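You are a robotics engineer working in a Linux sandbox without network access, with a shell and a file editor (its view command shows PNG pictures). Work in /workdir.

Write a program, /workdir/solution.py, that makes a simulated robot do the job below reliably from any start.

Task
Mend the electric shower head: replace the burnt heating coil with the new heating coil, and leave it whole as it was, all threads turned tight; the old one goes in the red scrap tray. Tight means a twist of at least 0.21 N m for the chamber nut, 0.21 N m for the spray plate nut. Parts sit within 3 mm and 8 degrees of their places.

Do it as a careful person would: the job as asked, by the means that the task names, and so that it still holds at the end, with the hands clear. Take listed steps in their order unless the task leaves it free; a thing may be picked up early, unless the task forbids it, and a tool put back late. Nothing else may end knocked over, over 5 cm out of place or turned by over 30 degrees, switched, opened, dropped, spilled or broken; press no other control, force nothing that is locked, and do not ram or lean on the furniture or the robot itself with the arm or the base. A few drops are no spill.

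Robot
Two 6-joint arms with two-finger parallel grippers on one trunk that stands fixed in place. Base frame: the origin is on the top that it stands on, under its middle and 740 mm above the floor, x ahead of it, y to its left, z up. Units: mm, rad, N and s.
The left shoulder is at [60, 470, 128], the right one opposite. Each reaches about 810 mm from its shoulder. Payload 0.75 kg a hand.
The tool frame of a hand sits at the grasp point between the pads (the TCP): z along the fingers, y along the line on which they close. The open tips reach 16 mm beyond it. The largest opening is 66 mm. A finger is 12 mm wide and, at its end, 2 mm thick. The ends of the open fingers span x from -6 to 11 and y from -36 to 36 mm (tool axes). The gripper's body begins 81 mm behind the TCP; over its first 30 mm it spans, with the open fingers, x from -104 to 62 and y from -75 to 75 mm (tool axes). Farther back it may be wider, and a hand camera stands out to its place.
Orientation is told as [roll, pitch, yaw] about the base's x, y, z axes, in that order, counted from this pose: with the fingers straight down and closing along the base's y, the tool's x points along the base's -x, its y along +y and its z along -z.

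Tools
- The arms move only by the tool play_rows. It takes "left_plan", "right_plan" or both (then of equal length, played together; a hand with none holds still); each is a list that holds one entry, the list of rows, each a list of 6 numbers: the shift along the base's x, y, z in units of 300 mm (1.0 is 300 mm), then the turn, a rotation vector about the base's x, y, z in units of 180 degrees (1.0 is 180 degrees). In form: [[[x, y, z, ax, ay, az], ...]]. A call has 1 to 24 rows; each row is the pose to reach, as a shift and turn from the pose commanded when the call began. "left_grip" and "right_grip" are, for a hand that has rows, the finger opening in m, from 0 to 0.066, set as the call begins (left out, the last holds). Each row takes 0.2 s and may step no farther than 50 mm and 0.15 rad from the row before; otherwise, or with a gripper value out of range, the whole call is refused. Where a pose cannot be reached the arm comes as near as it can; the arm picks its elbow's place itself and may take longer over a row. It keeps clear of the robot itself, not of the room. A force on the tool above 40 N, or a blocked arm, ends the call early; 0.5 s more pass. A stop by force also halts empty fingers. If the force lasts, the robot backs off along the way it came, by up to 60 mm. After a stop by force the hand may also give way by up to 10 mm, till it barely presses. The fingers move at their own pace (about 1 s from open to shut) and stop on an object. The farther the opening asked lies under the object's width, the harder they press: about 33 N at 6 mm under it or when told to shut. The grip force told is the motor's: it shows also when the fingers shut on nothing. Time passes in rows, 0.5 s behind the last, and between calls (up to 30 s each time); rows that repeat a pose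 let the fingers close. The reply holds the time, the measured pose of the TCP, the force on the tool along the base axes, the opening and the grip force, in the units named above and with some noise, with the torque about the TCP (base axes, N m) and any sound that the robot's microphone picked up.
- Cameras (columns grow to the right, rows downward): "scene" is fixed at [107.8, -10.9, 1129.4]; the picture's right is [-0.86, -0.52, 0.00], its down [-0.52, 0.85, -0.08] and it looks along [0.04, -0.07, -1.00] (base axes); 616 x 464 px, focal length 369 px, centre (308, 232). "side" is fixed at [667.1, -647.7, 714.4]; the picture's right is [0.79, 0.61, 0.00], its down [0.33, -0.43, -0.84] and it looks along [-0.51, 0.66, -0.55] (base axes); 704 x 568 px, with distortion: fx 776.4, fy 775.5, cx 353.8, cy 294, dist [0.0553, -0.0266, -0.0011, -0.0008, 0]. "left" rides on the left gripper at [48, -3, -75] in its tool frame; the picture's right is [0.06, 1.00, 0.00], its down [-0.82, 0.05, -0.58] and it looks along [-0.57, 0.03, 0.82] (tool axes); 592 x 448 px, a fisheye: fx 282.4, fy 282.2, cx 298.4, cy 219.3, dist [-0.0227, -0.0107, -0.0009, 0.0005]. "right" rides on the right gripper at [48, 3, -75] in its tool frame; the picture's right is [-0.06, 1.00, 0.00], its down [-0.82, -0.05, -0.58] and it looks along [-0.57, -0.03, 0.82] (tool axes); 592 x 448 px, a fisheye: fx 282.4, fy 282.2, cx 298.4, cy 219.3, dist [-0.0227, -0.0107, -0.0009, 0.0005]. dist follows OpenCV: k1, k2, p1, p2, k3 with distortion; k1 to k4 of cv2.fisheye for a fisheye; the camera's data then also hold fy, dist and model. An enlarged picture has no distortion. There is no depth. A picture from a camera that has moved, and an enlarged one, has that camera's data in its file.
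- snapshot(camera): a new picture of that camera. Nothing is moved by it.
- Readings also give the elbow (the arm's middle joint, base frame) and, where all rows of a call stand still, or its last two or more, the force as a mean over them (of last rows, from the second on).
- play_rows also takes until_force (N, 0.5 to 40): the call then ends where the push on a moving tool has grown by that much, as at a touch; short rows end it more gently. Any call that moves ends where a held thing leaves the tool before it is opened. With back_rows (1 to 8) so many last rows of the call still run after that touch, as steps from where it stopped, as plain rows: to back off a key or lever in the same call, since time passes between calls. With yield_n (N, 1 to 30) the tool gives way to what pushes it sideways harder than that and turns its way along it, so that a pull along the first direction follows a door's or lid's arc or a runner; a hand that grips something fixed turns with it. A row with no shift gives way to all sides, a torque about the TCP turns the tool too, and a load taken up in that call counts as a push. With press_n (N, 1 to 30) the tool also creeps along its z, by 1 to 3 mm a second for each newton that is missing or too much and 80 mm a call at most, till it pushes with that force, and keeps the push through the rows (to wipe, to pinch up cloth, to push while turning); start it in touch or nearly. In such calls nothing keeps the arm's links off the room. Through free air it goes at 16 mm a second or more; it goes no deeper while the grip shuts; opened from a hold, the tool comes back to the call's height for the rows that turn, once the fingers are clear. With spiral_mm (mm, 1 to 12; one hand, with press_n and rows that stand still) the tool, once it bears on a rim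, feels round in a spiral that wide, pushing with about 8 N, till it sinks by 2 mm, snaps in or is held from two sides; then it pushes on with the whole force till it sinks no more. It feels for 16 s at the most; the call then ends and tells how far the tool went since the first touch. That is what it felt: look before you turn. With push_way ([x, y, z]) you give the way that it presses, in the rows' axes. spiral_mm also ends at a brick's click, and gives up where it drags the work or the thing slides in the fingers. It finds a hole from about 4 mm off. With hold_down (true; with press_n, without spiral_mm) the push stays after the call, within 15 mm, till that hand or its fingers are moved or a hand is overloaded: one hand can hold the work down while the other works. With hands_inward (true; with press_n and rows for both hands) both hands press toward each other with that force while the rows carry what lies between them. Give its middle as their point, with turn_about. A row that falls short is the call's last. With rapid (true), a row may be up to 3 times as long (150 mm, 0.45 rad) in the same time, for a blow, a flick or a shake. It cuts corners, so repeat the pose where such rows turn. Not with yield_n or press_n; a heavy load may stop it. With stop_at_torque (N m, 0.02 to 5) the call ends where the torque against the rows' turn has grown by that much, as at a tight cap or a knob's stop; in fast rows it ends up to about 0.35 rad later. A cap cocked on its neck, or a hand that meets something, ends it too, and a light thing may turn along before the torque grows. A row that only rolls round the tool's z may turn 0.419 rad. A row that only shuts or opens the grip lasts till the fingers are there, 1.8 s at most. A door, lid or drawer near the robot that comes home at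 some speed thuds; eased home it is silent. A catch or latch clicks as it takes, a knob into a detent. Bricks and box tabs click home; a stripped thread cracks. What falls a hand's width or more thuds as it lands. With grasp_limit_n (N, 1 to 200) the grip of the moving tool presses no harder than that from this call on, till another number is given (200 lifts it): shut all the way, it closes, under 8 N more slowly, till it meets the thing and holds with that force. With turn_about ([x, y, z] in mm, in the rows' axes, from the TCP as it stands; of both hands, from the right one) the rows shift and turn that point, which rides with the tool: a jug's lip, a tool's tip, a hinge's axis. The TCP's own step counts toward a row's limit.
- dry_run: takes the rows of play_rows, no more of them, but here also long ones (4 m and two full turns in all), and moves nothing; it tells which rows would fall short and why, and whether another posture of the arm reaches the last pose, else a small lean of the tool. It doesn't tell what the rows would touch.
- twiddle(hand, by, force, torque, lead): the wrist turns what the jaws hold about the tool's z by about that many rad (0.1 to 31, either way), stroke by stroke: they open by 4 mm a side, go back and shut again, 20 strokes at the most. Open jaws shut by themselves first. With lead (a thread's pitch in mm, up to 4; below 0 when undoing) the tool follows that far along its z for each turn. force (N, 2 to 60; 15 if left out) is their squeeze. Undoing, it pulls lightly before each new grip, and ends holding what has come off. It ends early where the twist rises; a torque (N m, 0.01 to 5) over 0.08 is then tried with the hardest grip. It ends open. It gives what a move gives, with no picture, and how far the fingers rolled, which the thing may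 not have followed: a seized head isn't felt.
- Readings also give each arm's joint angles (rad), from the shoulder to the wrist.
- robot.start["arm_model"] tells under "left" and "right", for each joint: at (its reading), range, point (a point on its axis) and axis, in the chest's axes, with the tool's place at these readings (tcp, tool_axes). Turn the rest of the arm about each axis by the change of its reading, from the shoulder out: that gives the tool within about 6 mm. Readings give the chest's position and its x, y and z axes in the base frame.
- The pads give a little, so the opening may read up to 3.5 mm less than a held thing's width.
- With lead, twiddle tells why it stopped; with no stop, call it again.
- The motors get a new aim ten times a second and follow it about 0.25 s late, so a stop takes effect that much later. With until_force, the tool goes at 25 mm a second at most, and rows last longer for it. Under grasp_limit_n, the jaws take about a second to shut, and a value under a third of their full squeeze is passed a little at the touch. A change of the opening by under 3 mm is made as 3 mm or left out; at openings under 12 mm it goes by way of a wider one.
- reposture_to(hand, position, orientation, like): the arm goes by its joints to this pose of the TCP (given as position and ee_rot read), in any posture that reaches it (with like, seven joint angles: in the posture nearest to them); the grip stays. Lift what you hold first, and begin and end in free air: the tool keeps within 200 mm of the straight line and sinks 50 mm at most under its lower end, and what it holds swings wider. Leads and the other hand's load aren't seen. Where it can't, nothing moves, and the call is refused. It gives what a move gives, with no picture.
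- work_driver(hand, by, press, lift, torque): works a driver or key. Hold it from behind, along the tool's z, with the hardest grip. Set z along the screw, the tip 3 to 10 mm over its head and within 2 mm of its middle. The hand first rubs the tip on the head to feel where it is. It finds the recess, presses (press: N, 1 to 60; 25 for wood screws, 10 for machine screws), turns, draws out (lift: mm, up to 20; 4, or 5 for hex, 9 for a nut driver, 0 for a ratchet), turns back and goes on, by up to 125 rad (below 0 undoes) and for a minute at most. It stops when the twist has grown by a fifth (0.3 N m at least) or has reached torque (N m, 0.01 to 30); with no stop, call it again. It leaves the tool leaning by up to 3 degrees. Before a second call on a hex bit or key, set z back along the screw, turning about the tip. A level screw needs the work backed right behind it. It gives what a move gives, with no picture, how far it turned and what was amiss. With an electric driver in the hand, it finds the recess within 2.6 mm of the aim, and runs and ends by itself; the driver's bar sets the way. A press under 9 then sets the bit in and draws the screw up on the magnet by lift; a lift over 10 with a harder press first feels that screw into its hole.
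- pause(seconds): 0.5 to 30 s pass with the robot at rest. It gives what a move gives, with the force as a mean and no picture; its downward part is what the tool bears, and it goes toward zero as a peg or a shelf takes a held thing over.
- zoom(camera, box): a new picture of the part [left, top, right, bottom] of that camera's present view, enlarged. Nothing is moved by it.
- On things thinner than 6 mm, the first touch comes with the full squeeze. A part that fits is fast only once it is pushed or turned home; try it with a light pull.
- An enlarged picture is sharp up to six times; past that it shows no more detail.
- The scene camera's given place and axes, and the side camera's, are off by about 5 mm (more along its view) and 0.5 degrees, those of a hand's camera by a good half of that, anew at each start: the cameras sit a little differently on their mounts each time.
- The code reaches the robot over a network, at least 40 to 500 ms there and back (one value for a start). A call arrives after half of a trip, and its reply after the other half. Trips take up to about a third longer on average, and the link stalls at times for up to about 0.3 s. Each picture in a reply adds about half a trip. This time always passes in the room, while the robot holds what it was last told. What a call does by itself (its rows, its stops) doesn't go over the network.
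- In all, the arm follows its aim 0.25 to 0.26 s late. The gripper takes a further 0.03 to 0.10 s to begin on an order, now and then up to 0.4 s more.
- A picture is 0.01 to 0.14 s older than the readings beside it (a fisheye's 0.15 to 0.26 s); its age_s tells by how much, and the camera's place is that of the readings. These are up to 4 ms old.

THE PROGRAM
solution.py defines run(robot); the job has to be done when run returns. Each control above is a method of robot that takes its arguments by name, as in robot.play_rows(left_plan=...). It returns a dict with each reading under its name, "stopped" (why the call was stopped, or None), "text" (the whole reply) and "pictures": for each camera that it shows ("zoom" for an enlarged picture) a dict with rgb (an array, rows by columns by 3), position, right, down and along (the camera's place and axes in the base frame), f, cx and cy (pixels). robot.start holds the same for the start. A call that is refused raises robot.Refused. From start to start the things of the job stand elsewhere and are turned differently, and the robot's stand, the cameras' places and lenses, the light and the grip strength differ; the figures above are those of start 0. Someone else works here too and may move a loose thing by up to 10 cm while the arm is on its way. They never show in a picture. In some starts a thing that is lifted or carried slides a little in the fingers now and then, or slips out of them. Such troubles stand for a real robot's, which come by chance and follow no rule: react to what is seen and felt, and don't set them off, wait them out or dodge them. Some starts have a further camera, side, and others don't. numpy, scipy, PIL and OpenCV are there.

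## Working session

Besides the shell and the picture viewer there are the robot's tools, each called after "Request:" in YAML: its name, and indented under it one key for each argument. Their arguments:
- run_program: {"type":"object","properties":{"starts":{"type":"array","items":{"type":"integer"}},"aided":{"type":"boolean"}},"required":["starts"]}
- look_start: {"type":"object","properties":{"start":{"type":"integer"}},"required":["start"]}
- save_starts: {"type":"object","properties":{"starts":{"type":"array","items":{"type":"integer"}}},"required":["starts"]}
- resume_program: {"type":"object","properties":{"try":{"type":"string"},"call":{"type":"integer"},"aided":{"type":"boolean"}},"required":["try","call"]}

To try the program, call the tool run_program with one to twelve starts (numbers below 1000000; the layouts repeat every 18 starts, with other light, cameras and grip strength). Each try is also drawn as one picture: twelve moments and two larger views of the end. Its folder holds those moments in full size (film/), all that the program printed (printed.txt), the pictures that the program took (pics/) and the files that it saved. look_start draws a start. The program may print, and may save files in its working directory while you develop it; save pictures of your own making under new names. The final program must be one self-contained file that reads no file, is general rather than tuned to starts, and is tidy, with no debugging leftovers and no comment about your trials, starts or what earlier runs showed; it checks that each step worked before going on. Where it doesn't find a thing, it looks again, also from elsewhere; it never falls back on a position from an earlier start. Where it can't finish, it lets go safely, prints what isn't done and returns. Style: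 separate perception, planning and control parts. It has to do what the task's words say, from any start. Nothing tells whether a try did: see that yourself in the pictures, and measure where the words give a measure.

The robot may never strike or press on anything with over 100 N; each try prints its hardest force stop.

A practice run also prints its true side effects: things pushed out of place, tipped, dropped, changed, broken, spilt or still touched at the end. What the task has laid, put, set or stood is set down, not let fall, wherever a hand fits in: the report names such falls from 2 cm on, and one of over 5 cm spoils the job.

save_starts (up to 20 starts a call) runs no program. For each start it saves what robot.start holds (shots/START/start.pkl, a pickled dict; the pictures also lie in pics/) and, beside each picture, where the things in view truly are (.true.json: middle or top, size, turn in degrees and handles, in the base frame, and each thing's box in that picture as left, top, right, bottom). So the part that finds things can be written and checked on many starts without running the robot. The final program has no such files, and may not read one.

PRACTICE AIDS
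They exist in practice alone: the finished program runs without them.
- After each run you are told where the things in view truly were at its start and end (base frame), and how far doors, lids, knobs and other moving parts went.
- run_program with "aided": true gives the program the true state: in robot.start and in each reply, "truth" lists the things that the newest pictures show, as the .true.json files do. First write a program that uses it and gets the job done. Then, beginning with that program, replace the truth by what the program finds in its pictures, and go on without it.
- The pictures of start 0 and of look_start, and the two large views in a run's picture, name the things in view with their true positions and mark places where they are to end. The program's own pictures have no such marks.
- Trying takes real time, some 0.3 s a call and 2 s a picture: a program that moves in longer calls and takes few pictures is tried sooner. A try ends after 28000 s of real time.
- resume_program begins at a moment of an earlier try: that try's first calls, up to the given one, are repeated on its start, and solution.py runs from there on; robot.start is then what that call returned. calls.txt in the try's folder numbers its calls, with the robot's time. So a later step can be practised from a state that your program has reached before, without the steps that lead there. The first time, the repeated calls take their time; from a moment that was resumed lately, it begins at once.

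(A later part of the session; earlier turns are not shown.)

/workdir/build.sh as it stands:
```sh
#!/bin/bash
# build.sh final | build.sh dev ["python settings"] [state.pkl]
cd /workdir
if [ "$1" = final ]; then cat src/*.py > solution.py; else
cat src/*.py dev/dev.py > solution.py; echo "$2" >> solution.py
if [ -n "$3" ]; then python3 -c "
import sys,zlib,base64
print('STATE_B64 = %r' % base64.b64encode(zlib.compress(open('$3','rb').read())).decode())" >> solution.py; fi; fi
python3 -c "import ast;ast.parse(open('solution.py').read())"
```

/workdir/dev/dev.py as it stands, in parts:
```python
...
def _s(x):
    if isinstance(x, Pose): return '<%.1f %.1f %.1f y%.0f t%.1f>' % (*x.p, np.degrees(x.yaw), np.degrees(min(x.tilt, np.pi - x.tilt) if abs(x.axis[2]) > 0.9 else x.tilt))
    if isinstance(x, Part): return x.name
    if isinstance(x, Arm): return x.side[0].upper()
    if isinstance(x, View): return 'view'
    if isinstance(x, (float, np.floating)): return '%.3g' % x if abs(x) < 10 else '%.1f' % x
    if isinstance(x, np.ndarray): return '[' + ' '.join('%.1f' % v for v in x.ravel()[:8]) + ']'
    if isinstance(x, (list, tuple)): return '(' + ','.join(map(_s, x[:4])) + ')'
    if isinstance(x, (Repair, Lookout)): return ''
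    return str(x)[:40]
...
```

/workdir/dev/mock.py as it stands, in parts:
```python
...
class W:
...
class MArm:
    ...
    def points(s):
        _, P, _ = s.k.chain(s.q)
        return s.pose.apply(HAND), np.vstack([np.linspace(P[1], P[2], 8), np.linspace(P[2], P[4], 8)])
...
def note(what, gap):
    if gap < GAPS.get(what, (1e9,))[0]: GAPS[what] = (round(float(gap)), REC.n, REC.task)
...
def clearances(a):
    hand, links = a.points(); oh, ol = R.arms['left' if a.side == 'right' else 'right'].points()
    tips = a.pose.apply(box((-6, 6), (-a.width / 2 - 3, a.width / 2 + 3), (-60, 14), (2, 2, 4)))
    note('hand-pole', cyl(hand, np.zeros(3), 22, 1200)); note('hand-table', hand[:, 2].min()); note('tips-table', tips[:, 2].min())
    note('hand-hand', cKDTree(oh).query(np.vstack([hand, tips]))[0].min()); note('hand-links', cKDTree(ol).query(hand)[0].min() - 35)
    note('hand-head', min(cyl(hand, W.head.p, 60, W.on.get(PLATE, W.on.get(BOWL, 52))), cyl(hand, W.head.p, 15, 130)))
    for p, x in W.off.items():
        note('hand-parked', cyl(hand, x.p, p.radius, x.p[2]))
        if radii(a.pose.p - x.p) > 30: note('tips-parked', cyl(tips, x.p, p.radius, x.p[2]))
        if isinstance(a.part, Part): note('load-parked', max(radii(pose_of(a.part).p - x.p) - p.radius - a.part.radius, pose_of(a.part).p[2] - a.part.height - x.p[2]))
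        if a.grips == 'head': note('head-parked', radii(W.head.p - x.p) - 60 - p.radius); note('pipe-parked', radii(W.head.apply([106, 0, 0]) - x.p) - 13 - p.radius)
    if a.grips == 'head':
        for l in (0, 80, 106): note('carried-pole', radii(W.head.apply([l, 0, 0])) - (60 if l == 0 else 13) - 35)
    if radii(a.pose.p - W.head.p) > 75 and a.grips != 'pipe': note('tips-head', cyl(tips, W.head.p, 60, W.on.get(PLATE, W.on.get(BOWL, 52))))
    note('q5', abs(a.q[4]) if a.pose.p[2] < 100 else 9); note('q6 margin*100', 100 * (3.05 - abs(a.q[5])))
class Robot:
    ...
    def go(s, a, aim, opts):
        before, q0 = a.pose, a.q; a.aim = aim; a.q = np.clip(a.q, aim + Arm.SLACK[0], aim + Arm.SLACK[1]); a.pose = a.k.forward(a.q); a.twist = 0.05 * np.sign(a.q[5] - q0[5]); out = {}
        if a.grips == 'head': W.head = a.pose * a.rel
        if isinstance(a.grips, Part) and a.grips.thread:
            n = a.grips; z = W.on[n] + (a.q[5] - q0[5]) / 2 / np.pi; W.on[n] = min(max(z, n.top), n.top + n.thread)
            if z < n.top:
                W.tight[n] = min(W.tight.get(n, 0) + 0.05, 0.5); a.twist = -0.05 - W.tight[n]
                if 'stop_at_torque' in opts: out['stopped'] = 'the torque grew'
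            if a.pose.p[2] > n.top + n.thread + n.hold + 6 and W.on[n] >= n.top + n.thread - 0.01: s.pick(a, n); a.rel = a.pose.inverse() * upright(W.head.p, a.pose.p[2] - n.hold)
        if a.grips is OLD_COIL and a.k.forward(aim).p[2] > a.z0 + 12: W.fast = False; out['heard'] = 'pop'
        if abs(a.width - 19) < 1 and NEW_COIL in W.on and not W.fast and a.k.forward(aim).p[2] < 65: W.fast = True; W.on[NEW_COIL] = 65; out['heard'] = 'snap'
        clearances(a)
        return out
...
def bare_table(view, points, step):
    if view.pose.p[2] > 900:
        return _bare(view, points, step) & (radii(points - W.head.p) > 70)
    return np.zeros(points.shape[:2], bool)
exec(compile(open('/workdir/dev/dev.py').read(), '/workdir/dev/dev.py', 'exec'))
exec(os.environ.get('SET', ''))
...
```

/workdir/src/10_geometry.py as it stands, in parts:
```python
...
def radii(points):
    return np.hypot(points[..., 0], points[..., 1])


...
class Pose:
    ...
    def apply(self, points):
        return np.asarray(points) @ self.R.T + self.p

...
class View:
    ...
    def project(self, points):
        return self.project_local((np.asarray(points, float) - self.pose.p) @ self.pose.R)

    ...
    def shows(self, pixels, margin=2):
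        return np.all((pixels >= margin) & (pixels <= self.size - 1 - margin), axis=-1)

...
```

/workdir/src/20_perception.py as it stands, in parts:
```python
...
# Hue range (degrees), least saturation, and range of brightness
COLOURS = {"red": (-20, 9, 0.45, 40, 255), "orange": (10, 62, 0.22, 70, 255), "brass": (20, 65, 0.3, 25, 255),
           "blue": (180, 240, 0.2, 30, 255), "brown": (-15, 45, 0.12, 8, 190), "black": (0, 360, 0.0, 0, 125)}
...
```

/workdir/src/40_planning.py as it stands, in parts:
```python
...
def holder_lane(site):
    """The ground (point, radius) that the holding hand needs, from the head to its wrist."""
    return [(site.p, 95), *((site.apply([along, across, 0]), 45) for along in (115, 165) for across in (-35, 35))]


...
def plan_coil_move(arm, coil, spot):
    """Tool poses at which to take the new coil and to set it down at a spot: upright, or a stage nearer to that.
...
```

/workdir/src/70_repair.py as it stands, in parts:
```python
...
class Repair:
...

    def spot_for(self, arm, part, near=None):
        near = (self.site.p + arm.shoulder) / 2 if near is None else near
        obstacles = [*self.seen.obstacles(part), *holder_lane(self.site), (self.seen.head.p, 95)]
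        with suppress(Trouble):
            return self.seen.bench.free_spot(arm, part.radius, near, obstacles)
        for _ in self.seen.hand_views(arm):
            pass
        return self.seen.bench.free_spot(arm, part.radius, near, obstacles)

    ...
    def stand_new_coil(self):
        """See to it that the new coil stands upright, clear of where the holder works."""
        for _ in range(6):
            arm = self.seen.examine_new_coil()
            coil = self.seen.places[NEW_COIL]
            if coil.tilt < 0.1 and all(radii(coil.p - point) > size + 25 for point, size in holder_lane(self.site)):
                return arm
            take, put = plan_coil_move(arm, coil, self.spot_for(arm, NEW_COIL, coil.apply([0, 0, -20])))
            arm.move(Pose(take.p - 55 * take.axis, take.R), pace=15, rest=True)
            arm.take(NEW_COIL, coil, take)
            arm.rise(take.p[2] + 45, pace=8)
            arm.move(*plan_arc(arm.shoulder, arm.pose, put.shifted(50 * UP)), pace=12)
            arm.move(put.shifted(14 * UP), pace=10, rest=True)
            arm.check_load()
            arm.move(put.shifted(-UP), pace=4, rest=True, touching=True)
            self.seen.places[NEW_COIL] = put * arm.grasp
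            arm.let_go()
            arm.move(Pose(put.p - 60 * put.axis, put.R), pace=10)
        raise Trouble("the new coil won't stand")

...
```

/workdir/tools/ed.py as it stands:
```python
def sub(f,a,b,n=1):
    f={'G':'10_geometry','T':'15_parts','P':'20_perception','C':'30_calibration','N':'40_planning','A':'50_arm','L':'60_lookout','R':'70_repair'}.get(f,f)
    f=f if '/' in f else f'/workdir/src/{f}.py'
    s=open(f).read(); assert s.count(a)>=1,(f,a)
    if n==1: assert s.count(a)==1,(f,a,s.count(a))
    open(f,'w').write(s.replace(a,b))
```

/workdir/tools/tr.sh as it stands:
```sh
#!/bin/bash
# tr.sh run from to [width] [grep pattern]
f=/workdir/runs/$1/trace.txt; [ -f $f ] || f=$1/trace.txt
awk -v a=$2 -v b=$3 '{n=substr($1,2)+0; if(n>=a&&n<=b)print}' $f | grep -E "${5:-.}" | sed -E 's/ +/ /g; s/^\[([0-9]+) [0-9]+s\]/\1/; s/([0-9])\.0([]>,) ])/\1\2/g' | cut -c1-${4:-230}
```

```bash
cd /workdir && sed -i 's/"orange": (10, 62, 0.22/"orange": (10, 62, 0.25/' src/20_perception.py && export OMP_NUM_THREADS=1 OPENBLAS_NUM_THREADS=1 && time (seq 0 17 | xargs -P2 -I{} sh -c 'python3 dev/mock.py {} > /tmp/mock_{}.txt 2>&1'); for i in $(seq 0 17); do cut -c1-220 /tmp/mock_$i.txt | uniq -c | grep -v "is mended"; done
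```

```text
      4 While trying to tighten the chamber nut: the chamber nut doesn't come tight
      1 Not done: tighten the chamber nut; put the spreader bowl back; put the spray plate back; put the spray plate nut back; tighten the spray plate nut; put the head back in its place
      1 0 calls 2350 t 3411 home miss 71 on 3 off ['spray plate nut', 'spray plate', 'spreader bowl', 'burnt coil'] tight [0.5]
      1     {'tips-table': (3, 187), 'hand-hand': (7, 750), 'hand-head': (7, 301)}
      4 While trying to tighten the chamber nut: the chamber nut doesn't come tight
      1 Not done: tighten the chamber nut; put the spreader bowl back; put the spray plate back; put the spray plate nut back; tighten the spray plate nut; put the head back in its place
      1 1 calls 2352 t 3435 home miss 137 on 3 off ['spray plate nut', 'spray plate', 'spreader bowl', 'burnt coil'] tight [0.5]
      1     {'tips-table': (3, 189), 'hand-hand': (7, 377), 'hand-head': (8, 302)}
      4 While trying to tighten the chamber nut: the chamber nut doesn't come tight
      1 Not done: tighten the chamber nut; put the spreader bowl back; put the spray plate back; put the spray plate nut back; tighten the spray plate nut; put the head back in its place
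      1 2 calls 2386 t 3513 home miss 25 on 3 off ['spray plate nut', 'spray plate', 'spreader bowl', 'burnt coil'] tight [0.5]
      1     {'hand-pole': (13, 14), 'tips-table': (3, 224), 'hand-hand': (7, 413), 'hand-head': (8, 339)}
      4 While trying to tighten the chamber nut: the chamber nut doesn't come tight
      1 Not done: tighten the chamber nut; put the spreader bowl back; put the spray plate back; put the spray plate nut back; tighten the spray plate nut; put the head back in its place
      1 3 calls 2352 t 3430 home miss 179 on 3 off ['spray plate nut', 'spray plate', 'spreader bowl', 'burnt coil'] tight [0.5]
      1     {'hand-pole': (13, 26), 'tips-table': (3, 190), 'hand-hand': (7, 378), 'hand-head': (8, 303), 'load-parked': (14, 151)}
      4 While trying to tighten the chamber nut: the chamber nut doesn't come tight
      1 Not done: tighten the chamber nut; put the spreader bowl back; put the spray plate back; put the spray plate nut back; tighten the spray plate nut; put the head back in its place
      1 4 calls 2372 t 3478 home miss 93 on 3 off ['spray plate nut', 'spray plate', 'spreader bowl', 'burnt coil'] tight [0.5]
      1     {'hand-pole': (12, 78), 'tips-table': (3, 206), 'hand-hand': (7, 394), 'hand-head': (8, 321)}
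      1 While trying to take off the spreader bowl: there is no free spot on the table
      4 While trying to tighten the chamber nut: the chamber nut doesn't come tight
      1 Not done: tighten the chamber nut; put the spreader bowl back; put the spray plate back; put the spray plate nut back; tighten the spray plate nut; put the head back in its place
      1 5 calls 2408 t 3531 home miss 40 on 3 off ['spray plate nut', 'spray plate', 'spreader bowl', 'burnt coil'] tight [0.5]
      1     {'tips-table': (3, 121), 'hand-hand': (7, 436), 'hand-head': (8, 363)}
      4 While trying to stand the new coil ready: the new coil isn't to be seen
      1 Not done: stand the new coil ready; take off the spray plate nut; take off the spray plate; take off the spreader bowl; take off the chamber nut; take off the chamber; put the burnt coil in the scrap tray; fit the new co
      1 6 calls 130 t 221 home miss 26 on 6 off ['new coil'] tight []
      1     {}
      4 While trying to tighten the chamber nut: the chamber nut doesn't come tight
      1 Not done: tighten the chamber nut; put the spreader bowl back; put the spray plate back; put the spray plate nut back; tighten the spray plate nut; put the head back in its place
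      1 7 calls 2350 t 3410 home miss 91 on 3 off ['spray plate nut', 'spray plate', 'spreader bowl', 'burnt coil'] tight [0.5]
      1     {'tips-table': (3, 187), 'hand-hand': (7, 750), 'hand-head': (7, 302)}
      4 While trying to tighten the chamber nut: the chamber nut doesn't come tight
      1 Not done: tighten the chamber nut; put the spreader bowl back; put the spray plate back; put the spray plate nut back; tighten the spray plate nut; put the head back in its place
      1 8 calls 2373 t 3485 home miss 86 on 3 off ['spray plate nut', 'spray plate', 'spreader bowl', 'burnt coil'] tight [0.5]
      1     {'hand-pole': (12, 78), 'tips-table': (3, 207), 'hand-hand': (9, 395), 'hand-head': (8, 321)}
      4 While trying to tighten the chamber nut: the chamber nut doesn't come tight
      1 Not done: tighten the chamber nut; put the spreader bowl back; put the spray plate back; put the spray plate nut back; tighten the spray plate nut; put the head back in its place
      1 9 calls 2352 t 3430 home miss 8 on 3 off ['spray plate nut', 'spray plate', 'spreader bowl', 'burnt coil'] tight [0.5]
      1     {'tips-table': (3, 189), 'hand-hand': (9, 1859), 'hand-head': (8, 303), 'hand-parked': (8, 221)}
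      4 While trying to tighten the chamber nut: the chamber nut doesn't come tight
      1 Not done: tighten the chamber nut; put the spreader bowl back; put the spray plate back; put the spray plate nut back; tighten the spray plate nut; put the head back in its place
      1 10 calls 2350 t 3426 home miss 21 on 3 off ['spray plate nut', 'spray plate', 'spreader bowl', 'burnt coil'] tight [0.5]
      1     {'tips-table': (3, 122), 'hand-hand': (8, 378), 'hand-head': (8, 304)}
      4 While trying to tighten the chamber nut: the chamber nut doesn't come tight
      1 Not done: tighten the chamber nut; put the spreader bowl back; put the spray plate back; put the spray plate nut back; tighten the spray plate nut; put the head back in its place
      1 11 calls 2368 t 3475 home miss 85 on 3 off ['spray plate nut', 'spray plate', 'spreader bowl', 'burnt coil'] tight [0.5]
      1     {'tips-table': (3, 207), 'hand-hand': (6, 395), 'hand-head': (8, 320)}
      4 While trying to tighten the chamber nut: the chamber nut doesn't come tight
      1 Not done: tighten the chamber nut; put the spreader bowl back; put the spray plate back; put the spray plate nut back; tighten the spray plate nut; put the head back in its place
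      1 12 calls 2352 t 3434 home miss 23 on 3 off ['spray plate nut', 'spray plate', 'spreader bowl', 'burnt coil'] tight [0.5]
      1     {'tips-table': (3, 121), 'hand-hand': (9, 396), 'hand-head': (8, 303)}
      4 While trying to tighten the chamber nut: the chamber nut doesn't come tight
      1 Not done: tighten the chamber nut; put the spreader bowl back; put the spray plate back; put the spray plate nut back; tighten the spray plate nut; put the head back in its place
      1 13 calls 2348 t 3410 home miss 37 on 3 off ['spray plate nut', 'spray plate', 'spreader bowl', 'burnt coil'] tight [0.5]
      1     {'tips-table': (3, 186), 'hand-hand': (7, 1300), 'hand-head': (7, 302)}
      4 While trying to tighten the chamber nut: the chamber nut doesn't come tight
      1 Not done: tighten the chamber nut; put the spreader bowl back; put the spray plate back; put the spray plate nut back; tighten the spray plate nut; put the head back in its place
      1 14 calls 2367 t 3466 home miss 173 on 3 off ['spray plate nut', 'spray plate', 'spreader bowl', 'burnt coil'] tight [0.5]
      1     {'hand-pole': (13, 25), 'tips-table': (3, 137), 'hand-hand': (7, 392), 'hand-head': (8, 318), 'load-parked': (13, 166)}
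      4 While trying to tighten the chamber nut: the chamber nut doesn't come tight
      1 Not done: tighten the chamber nut; put the spreader bowl back; put the spray plate back; put the spray plate nut back; tighten the spray plate nut; put the head back in its place
      1 15 calls 2349 t 3425 home miss 41 on 3 off ['spray plate nut', 'spray plate', 'spreader bowl', 'burnt coil'] tight [0.5]
      1     {'tips-table': (3, 189), 'hand-hand': (8, 376), 'hand-head': (8, 303)}
      4 While trying to tighten the chamber nut: the chamber nut doesn't come tight
      1 Not done: tighten the chamber nut; put the spreader bowl back; put the spray plate back; put the spray plate nut back; tighten the spray plate nut; put the head back in its place
      1 16 calls 2353 t 3440 home miss 18 on 3 off ['spray plate nut', 'spray plate', 'spreader bowl', 'burnt coil'] tight [0.5]
      1     {'tips-table': (3, 191), 'hand-hand': (8, 379), 'hand-head': (8, 305), 'load-parked': (14, 153)}
      4 While trying to tighten the chamber nut: the chamber nut doesn't come tight
      1 Not done: tighten the chamber nut; put the spreader bowl back; put the spray plate back; put the spray plate nut back; tighten the spray plate nut; put the head back in its place
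      1 17 calls 2382 t 3480 home miss 37 on 3 off ['spray plate nut', 'spray plate', 'spreader bowl', 'burnt coil'] tight [0.5]
      1     {'tips-table': (3, 221), 'hand-hand': (7, 785), 'hand-head': (3, 99)}
real	2m12.958s
user	4m7.297s
sys	0m1.999s
```

```bash
cd /workdir && python3 - <<'E'
exec(open('/workdir/tools/ed.py').read())
sub('/workdir/dev/mock.py',"a.twist = 0.05 * np.sign(a.q[5] - q0[5]); out","a.twist = 0.05 * np.sign(a.q[5] - q0[5]) if abs(a.q[5] - q0[5]) > 0.003 else a.twist; out")
sub('/workdir/dev/mock.py',"            if z < n.top:","            if z < n.top - 0.001:")
sub('/workdir/dev/mock.py',"    return np.zeros(points.shape[:2], bool)","    return (np.abs(points[..., 0] - 115) < 175) & (np.abs(points[..., 1]) < 390) & (radii(points - W.head.p) > 70) & (radii(points - W.tray.p) > 85) & (radii(points - np.array(TR['spare coil board']['centre'])) > 75) & view.shows(view.project(points))")
sub('/workdir/dev/mock.py',"    note('hand-pole',","    if REC.n % 1: return\n    note('hand-pole',")
E
export OMP_NUM_THREADS=1 OPENBLAS_NUM_THREADS=1; python3 dev/mock.py 17;  tools/tr.sh /tmp/mock/17 0 1000 150 | grep -v "let_go\|wind_back\|stroke\| fit \|bear_down\|peck\|reach(" | head -170
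```

```text
The shower head is mended.
17 calls 594 t 1215 home miss 0 on 6 off ['burnt coil'] tight [0.35, 0.35]
    {'tips-table': (3, 221), 'hand-hand': (9, 428), 'hand-head': (3, 99)}
0 ===== 0 find the shower head and the scrap tray
1 restate_aim(L) L@<298.3 293.6 351.3 y180 t0.8> w66
3 restate_aim(R) R@<300.7 -470 325.1 y-180 t0.7> w66
5 find_tray(view [150 0 0] 420) = <25 286 0 y81 t0>
6 find_heads(view [150 0 0] 380) = ([227.7 11 0])
6 find_pipe((view) [227.7 11 0]) = -2.76
9 find_part(view spray plate <227.7 11 116 y0 t0> 50) = <223.1 9.2 116 y-158 t0>
12 find_part(view spray plate <226.4 10.7 116 y-158 t0> 25) = <226 10.5 116 y-158 t0>
16 find_part(view spray plate <226.3 10.7 116 y-158 t0> 25) = <226.3 10.2 116.2 y-158 t0>
19 find_part(view spray plate <226.3 10.7 116 y-158 t0> 25) = <225.9 11 116.1 y-158 t0>
21 find_part(view spray plate <226.3 10.7 116 y-158 t0> 25) = <226.2 10.9 116 y-158 t0>
23 find_part(view spray plate <226.3 10.7 116 y-158 t0> 25) = <226.4 10.7 116.2 y-158 t0>
25 find_part(view spray plate <226.3 10.7 116 y-158 t0> 25) = <226.5 10.5 115.9 y-158 t0>
25 calibrate(L doubt=10) = True <226.3 10.7 0 y-158 t0> q[6.3 0 0 0 -0 -0] foot[0.1 0 0] cam[-0 0 0]
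28 find_part(view spray plate <226.3 10.7 116 y0 t0> 25) = <226.4 10.6 115.5 y-158 t0>
29 find_pipe((view) [226.2 10.7 0]) = -2.76
29 ===== 1 bring the head to where both hands reach it
30 find_part(view spray plate <226.2 10.7 116 y0 t0> 25) = <226.7 10.2 115.6 y-158 t0>
31 find_pipe((view) [226.6 10.3 0]) = -2.76
31 >carry_head(L <195 -10 0 y106 t0>)
34 find_part(view spray plate <226.6 10.3 116 y0 t0> 12) = <226 10.8 116.4 y-158 t0>
34 find_tip(view [226.1 10.7 128])
34 find_part(view spray plate nut <226.1 10.7 132 y0 t0> 6 4) = <226.3 10.6 130 y-158 t0>
38 clasp(L 28) L@<226.4 10.7 134.9 y156 t0> w27 
42 carry_head <194.8 -10 0 y106 t0>
45 find_part(view spray plate <194.8 -10 116 y0 t0> 25) = <194.7 -9.6 115.8 y106 t0>
46 find_pipe((view) [194.7 -9.5 0]) = 1.84
51 find_part(view spray plate <194.7 -9.5 116 y0 t0> 50) = <191.7 -10.4 115.5 y106 t0>
54 find_part(view spray plate <194.4 -9.9 116 y105 t0> 25) = <193.6 -10.4 116.1 y105 t0.1>
58 find_part(view spray plate <194.3 -10.3 116 y105 t0> 25) = <194.1 -10.6 115.8 y105 t0>
61 find_part(view spray plate <194.3 -10.4 116 y105 t0> 25) = <194.4 -10.5 115.9 y105 t0>
63 find_part(view spray plate <194.3 -10.4 116 y105 t0> 25) = <194.5 -10.5 115.8 y105 t0>
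65 find_part(view spray plate <194.3 -10.4 116 y105 t0> 25) = <194.3 -10.4 116.2 y105 t0>
67 find_part(view spray plate <194.3 -10.4 116 y105 t0> 25) = <194.1 -10.7 116 y105 t0>
67 calibrate(R doubt=3) = True <194.3 -10.4 0 y106 t0> q[-5.1 0 0 -0 -0.1 0] foot[0.3 0.7 0] cam[-0 0 0]
67 ===== 2 stand the new coil ready
71 find_places(view new coil [150 0 0] 420) = ([165 170 20])
77 fit_coil((view,view) [165 170 20]) = <179.8 183.4 16 y-51 t93>
77 free_spot(<__main__.Bench object at 0x7fc52fb192b0 L 19 [165 170 17] (([25 286 0],85),([195 -10 0],95),([197.6 110.2 0],45),([130.2 91.2 0],45))) =
81 clasp(L 33.5 20) L@<167.5 172.2 19.8 y42 t0> w32 
85 (mock) on the table new coil falls -2 tilt 93
94 fit_coil((view,view) [279.3 166.1 18.1]) = <295.5 177.1 19 y-54 t90>
94 free_spot(<__main__.Bench object at 0x7fc52fb192b0 L 19 [279.3 165.2 19] (([25 286 0],85),([195 -10 0],95),([197.6 110.2 0],45),([130.2 91.2 0],45)
98 clasp(L 33.5 20) L@<281.9 167.1 22 y36 t135.3> w32 
102 (mock) on the table new coil falls 4 tilt 9
111 fit_coil((view,view) [284 165.5 22.3]) = <282.3 164.2 40 y0 t0>
111 ===== 3 take off the spray plate nut
114 find_part(view spray plate <194.3 -10.4 116 y0 t0> 25) = <194.9 -9.9 115.9 y106 t0>
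115 find_pipe((view) [194.9 -9.8 0]) = 1.84
119 reach_from_side(L <168.9 82.6 36 y106 t120>) q[-1.3 0.2 2.6 0 -0.6 -0]
121 clasp(L 26) L@<169 82.6 36 y106 t120> w24 
124 find_part(view spray plate <194.9 -9.8 116 y0 t0> 12) = <194.3 -10.4 116 y105 t0>
124 find_tip(view [194.3 -10.4 128])
124 find_part(view spray plate nut <194.3 -10.4 132 y0 t0> 6 4) = <194.2 -10.6 129.8 y105 t0>
126 find_part(view spray plate nut <194.2 -10.6 129.8 y105 t0> 5 4 0.005) = <194.5 -10.7 130.2 y105 t0>
129 clasp(R 28) R@<194.5 -10.6 135.2 y90 t0.1> w27 
149 clasp(R 28 25) R@<194.5 -10.7 140 y-106 t0.1> w27 
151 find_part(view spray plate <194.3 -10.4 116 y0 t0> 10) = <194 -9.9 115.7 y105 t0>
151 comes_free(R) = True R@<194.5 -10.7 158.2 y-106 t0.1> w27
151 free_spot(<__main__.Bench object at 0x7fc52fb192b0 R 15 [127.5 -240 64] (([25 286 0],85),([282.3 164.2 40],19),([195 -10 0],95),([197.6 110.2 0],4
151 >set_down(R [130 -232 0])
154 (mock) on the table spray plate nut falls -2 tilt 0
155 set_down R@<130 -232 17.5 y-106 t0> w66
158 find_part(view spray plate nut <130 -232 14 y0 t0> 18 4 0.005) = <130.1 -231.9 14 y-0 t0>
158 ===== 4 take off the spray plate
162 find_part(view spray plate <194.3 -10.4 116 y0 t0> 12) = <194.2 -10.6 116.4 y105 t0>
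162 find_tip(view [194.3 -10.4 128]) = [194.3 -10.4 128]
162 find_part(view spray plate <194.3 -10.4 118 y0 t0> 6 4) = <194.3 -10.7 116.1 y105 t0>
165 clasp(R 38 25) R@<194.2 -10.7 123.8 y-106 t0> w37 
166 free_spot(<__main__.Bench object at 0x7fc52fb192b0 R 55 [127.5 -240 64] (([25 286 0],85),([282.3 164.2 40],19),([130.1 -231.9 14],15),([195 -10 0]
166 >set_down(R [202 -312 0])
169 (mock) on the table spray plate falls -2 tilt 0
170 set_down R@<202 -312 32 y-132 t0> w66
173 find_part(view spray plate <202 -312 26 y0 t0> 18 4 0.005) = <202.3 -312.1 26.1 y-0 t0>
173 ===== 5 take off the spreader bowl
177 find_part(view spray plate <194.3 -10.4 116 y0 t0> 12)
177 find_part(view spreader bowl <194.3 -10.4 101 y0 t0> 12) = <194.3 -10.3 101.1 y105 t0>
177 find_tip(view [194.3 -10.2 128]) = [194.3 -10.4 128]
177 find_part(view spreader bowl <194.3 -10.4 103 y0 t0> 6 4) = <194.3 -10.5 101.2 y105 t0>
180 clasp(R 27 25) R@<194.1 -10.5 107.5 y-106 t0.1> w26 
181 free_spot(<__main__.Bench object at 0x7fc52fb192b0 R 55 [127.5 -240 64] (([25 286 0],85),([282.3 164.2 40],19),([130.1 -231.9 14],15),([202.3 -312
181 >set_down(R [18 -284 0])
184 (mock) on the table spreader bowl falls -2 tilt 0
185 set_down R@<18 -284 59.9 y-77 t0> w66
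188 find_part(view spreader bowl <18 -284 55 y0 t0> 18 4 0.005) = <18.2 -284.2 54.9 y-0 t0>
188 ===== 6 take off the chamber nut
192 find_part(view spray plate <194.3 -10.4 116 y0 t0> 12)
192 find_part(view spreader bowl <194.3 -10.4 101 y0 t0> 12)
192 find_part(view body <194.3 -10.4 52 y0 t0> 12) = <194.2 -10.5 52.5 y105 t0>
192 find_tip(view [194.2 -10.4 128]) = [194.3 -10.4 128]
192 find_part(view chamber nut <194.3 -10.4 85.5 y0 t0> 6 4) = <194.2 -10.3 83.8 y105 t0>
194 find_part(view chamber nut <194.2 -10.3 83.8 y105 t0> 5 4 0.005) = <194.4 -10.3 83.8 y105 t0>
197 clasp(R 30) R@<194.2 -10.4 90.4 y91 t0> w29 
215 clasp(R 30 25) R@<194.2 -10.3 95.8 y-106 t0> w29 
217 find_part(view body <194.3 -10.4 52 y0 t0> 10) = <194.3 -10.4 52.1 y105 t0>
217 comes_free(R) = True R@<194.2 -10.3 113.8 y-106 t0> w29
218 free_spot(<__main__.Bench object at 0x7fc52fb192b0 R 16 [127.5 -240 64] (([25 286 0],85),([282.3 164.2 40],19),([130.1 -231.9 14],15),([202.3 -312
218 >set_down(R [218 -204 0])
221 (mock) on the table chamber nut falls -2 tilt 0
222 set_down R@<218 -204 16.9 y-121 t0> w66
225 find_part(view chamber nut <218 -204 11.5 y0 t0> 18 4 0.005) = <218.2 -204.3 11.3 y-0 t0>
225 ===== 7 take off the chamber
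229 find_part(view spray plate <194.3 -10.4 116 y0 t0> 12)
229 find_part(view spreader bowl <194.3 -10.4 101 y0 t0> 12)
229 find_part(view body <194.3 -10.4 52 y0 t0> 12) = <194.2 -10.2 52 y105 t0>
229 find_tip(view [194.2 -10.2 128]) = [194.3 -10.4 128]
229 find_part(view chamber <194.3 -10.4 74 y0 t0> 6 4) = <194.5 -10.3 71.9 y105 t0>
232 clasp(R 48 20) R@<194.7 -10.5 73.8 y-106 t0> w47 
234 find_part(view body <194.3 -10.4 52 y0 t0> 10) = <193.7 -10.4 51.9 y105 t0>
234 comes_free(R) = True R@<194.7 -10.5 91.8 y-106 t0> w47
235 free_spot(<__main__.Bench object at 0x7fc52fb192b0 R 25 [127.5 -240 64] (([25 286 0],85),([282.3 164.2 40],19),([130.1 -231.9 14],15),([202.3 -312
235 >set_down(R [118 -140 0])
238 (mock) on the table chamber falls -1 tilt 0
239 set_down R@<117.9 -139.9 50.5 y-100 t0> w66
242 find_part(view chamber <118 -140 50 y0 t0> 18 4 0.005) = <117.2 -139.9 50 y-0 t0>
242 ===== 8 put the burnt coil in the scrap tray
246 find_part(view spray plate <194.3 -10.4 116 y0 t0> 12)
246 find_part(view spreader bowl <194.3 -10.4 101 y0 t0> 12)
246 find_part(view body <194.3 -10.4 52 y0 t0> 12) = <194.3 -10.6 52 y105 t0>
246 find_tip(view [194.3 -10.5 128]) = [194.3 -10.4 128]
251 reach_from_side(R <192.6 -16.2 117 y-106 t98>) q[1.3 0.2 2.4 -0 -0.9 -0]
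253 clasp(R 6) R@<192.6 -16.1 117 y-106 t98> w5 
259 find_part(view burnt coil <194.3 -10.4 65 y0 t0> 10 0 0.005) = <194.7 -9.4 65 y106 t0>
262 clasp(L 32) L@<194.7 -9.3 62 y106 t150> w31 
276 find_part(view spray plate <194.3 -10.4 116 y0 t0> 12)
276 find_part(view spreader bowl <194.3 -10.4 101 y0 t0> 12)
276 find_part(view body <194.3 -10.4 52 y0 t0> 12) = <194.5 -9.5 52 y106 t0>
276 find_tip(view [194.5 -9.5 128]) = [194.8 -9.6 128]
276 find_part(view burnt coil <194.8 -9.6 67 y0 t0> 6 4) = <194.7 -9.9 65.2 y106 t0>
279 clasp(L 32 20) L@<194.8 -9.8 72.2 y106 t0> w31 
281 find_part(view body <194.8 -9.6 52 y0 t0> 10) = <194.6 -9.3 51.9 y106 t0>
281 comes_free(L) = True L@<194.8 -9.8 90.2 y106 t0> w31
284 find_tray(view [150 0 0] 420)
286 find_tray(view [150 0 0] 420)
289 find_tray(view [150 0 0] 420) = <25 286 0 y81 t0>
289 >set_down(L [25 286 4])
292 (mock) on the table burnt coil falls -2 tilt 0
293 set_down L@<24.9 286 49.5 y79 t0> w66
296 find_part(view burnt coil <25 286 44 y0 t0> 18 4 0.005) = <25 286.2 44 y0 t0>
303 fit_coil((view,view) [282.3 164.2 20]) = <282.3 164.2 40 y0 t0>
307 find_part(view spray plate <194.8 -9.6 116 y0 t0> 12)
307 find_part(view spreader bowl <194.8 -9.6 101 y0 t0> 12)
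307 find_part(view body <194.8 -9.6 52 y0 t0> 12) = <195.3 -9.7 52.4 y106 t0>
307 find_tip(view [195.3 -9.8 128]) = [194.8 -9.6 128]
311 find_part(view new coil <282.3 164.2 40 y0 t0> 18 4 0.005) = <284.4 165.5 40.3 y0 t0>
314 clasp(L 33.5 20) L@<284.5 165.5 47.2 y126 t0> w32 
315 >thread_on(L)
318 find_part(view new coil <194.5 -9.6 182.1 y-20 t0> 7 4 0.01) = <194.7 -9.3 181.6 y-20 t0>
325 (mock) on the stud new coil falls -3
326 thread_on L@<194.6 -10 70.7 y106 t0> w66
329 find_part(view spray plate <194.8 -9.6 116 y0 t0> 12)
329 find_part(view spreader bowl <194.8 -9.6 101 y0 t0> 12)
329 find_part(view body <194.8 -9.6 52 y0 t0> 12) = <194.9 -9.7 52 y106 t0>
329 find_tip(view [194.9 -9.7 128]) = [194.8 -9.6 128]
329 find_part(view new coil <194.8 -9.6 67 y0 t0> 6 4) = <194.7 -9.6 66.3 y106 t0>
338 ===== 10 put the chamber back
341 find_part(view spray plate <194.8 -9.6 116 y0 t0> 25)
341 find_part(view spreader bowl <194.8 -9.6 101 y0 t0> 25)
341 find_part(view body <194.8 -9.6 52 y0 t0> 25) = <194.8 -10 52.2 y106 t0>
342 find_pipe((view) [194.9 -10 0]) = 1.84
346 reach_from_side(L <168.9 82.4 36 y106 t120>) q[-1.3 0.2 2.6 0 -0.6 0]
348 clasp(L 26) L@<168.7 82.4 36 y106 t120> w24 
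351 find_part(view spray plate <194.9 -10 116 y0 t0> 12)
351 find_part(view spreader bowl <194.9 -10 101 y0 t0> 12)
351 find_part(view body <194.9 -10 52 y0 t0> 12) = <194.3 -10.4 51.6 y105 t0>
351 find_tip(view [194.2 -10.5 128]) = [194.3 -10.4 128]
355 find_part(view chamber <117.2 -139.9 50 y0 t0> 18 4 0.005) = <117.6 -140.1 50.2 y-0 t0>
358 clasp(R 48 20) R@<117.3 -140 52.2 y-100 t0> w47 
359 >thread_on(R)
362 find_part(view chamber <194.8 -10.6 192 y-7 t0.1> 7 4 0.01) = <194.8 -10.4 191.7 y-7 t0.1>
```

```bash
cd /workdir && python3 - <<'E'
exec(open('/workdir/tools/ed.py').read())
sub('R','''    def spot_for(self, arm, part, near=None):
        near = (self.site.p + arm.shoulder) / 2 if near is None else near
        obstacles = [*self.seen.obstacles(part), *holder_lane(self.site), (self.seen.head.p, 95)]
''','''    def spot_for(self, arm, part, near=None, berth=95):
        near = (self.site.p + arm.shoulder) / 2 if near is None else near
        obstacles = [*self.seen.obstacles(part), *holder_lane(self.site), (self.seen.head.p, berth)]
''')
sub('R','''            take, put = plan_coil_move(arm, coil, self.spot_for(arm, NEW_COIL, coil.apply([0, 0, -20])))
''','''            spot = self.spot_for(arm, NEW_COIL, coil.apply([0, 0, -20]), berth=175 if coil.tilt > 0.8 else 95)
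            take, put = plan_coil_move(arm, coil, spot)
''')
sub('/workdir/dev/dev.py',"isinstance(x, (Repair, Lookout))","isinstance(x, (Repair, Lookout, Bench))")
sub('/workdir/dev/dev.py',"    if isinstance(x, (list, tuple)): return","    if isinstance(x, list) and len(x) > 4: return '..'\n    if isinstance(x, (list, tuple)): return")
E
export OMP_NUM_THREADS=1 OPENBLAS_NUM_THREADS=1; for s in 2 17 6; do python3 dev/mock.py $s; done;  tools/tr.sh /tmp/mock/17 60 130 150 "coil"; ./build.sh dev "LAST = 4"
```

```text
The shower head is mended.
2 calls 599 t 1239 home miss 0 on 6 off ['burnt coil'] tight [0.35, 0.35]
    {'hand-pole': (13, 14), 'tips-table': (3, 224), 'hand-hand': (7, 413), 'hand-head': (8, 339)}
The shower head is mended.
17 calls 595 t 1220 home miss 0 on 6 off ['burnt coil'] tight [0.35, 0.35]
    {'tips-table': (3, 222), 'hand-hand': (9, 429), 'hand-head': (7, 336)}
The shower head is mended.
6 calls 588 t 1189 home miss 0 on 6 off ['burnt coil'] tight [0.35, 0.35]
    {'tips-table': (3, 215), 'hand-hand': (7, 403), 'hand-head': (8, 328)}
67 ===== 2 stand the new coil ready
71 find_places(view new coil [150 0 0] 420) = ([165 170 20])
77 fit_coil((view,view) [165 170 20]) = <179.8 183.4 16 y-51 t93>
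86 (mock) on the table new coil falls -2 tilt 93
95 fit_coil((view,view) [-61.1 173.2 18.1]) = <-43 165.2 19 y68 t90>
103 (mock) on the table new coil falls 3 tilt 9
112 fit_coil((view,view) [-59.7 171.1 22.3]) = <-61.4 171.8 40 y0 t0>
```

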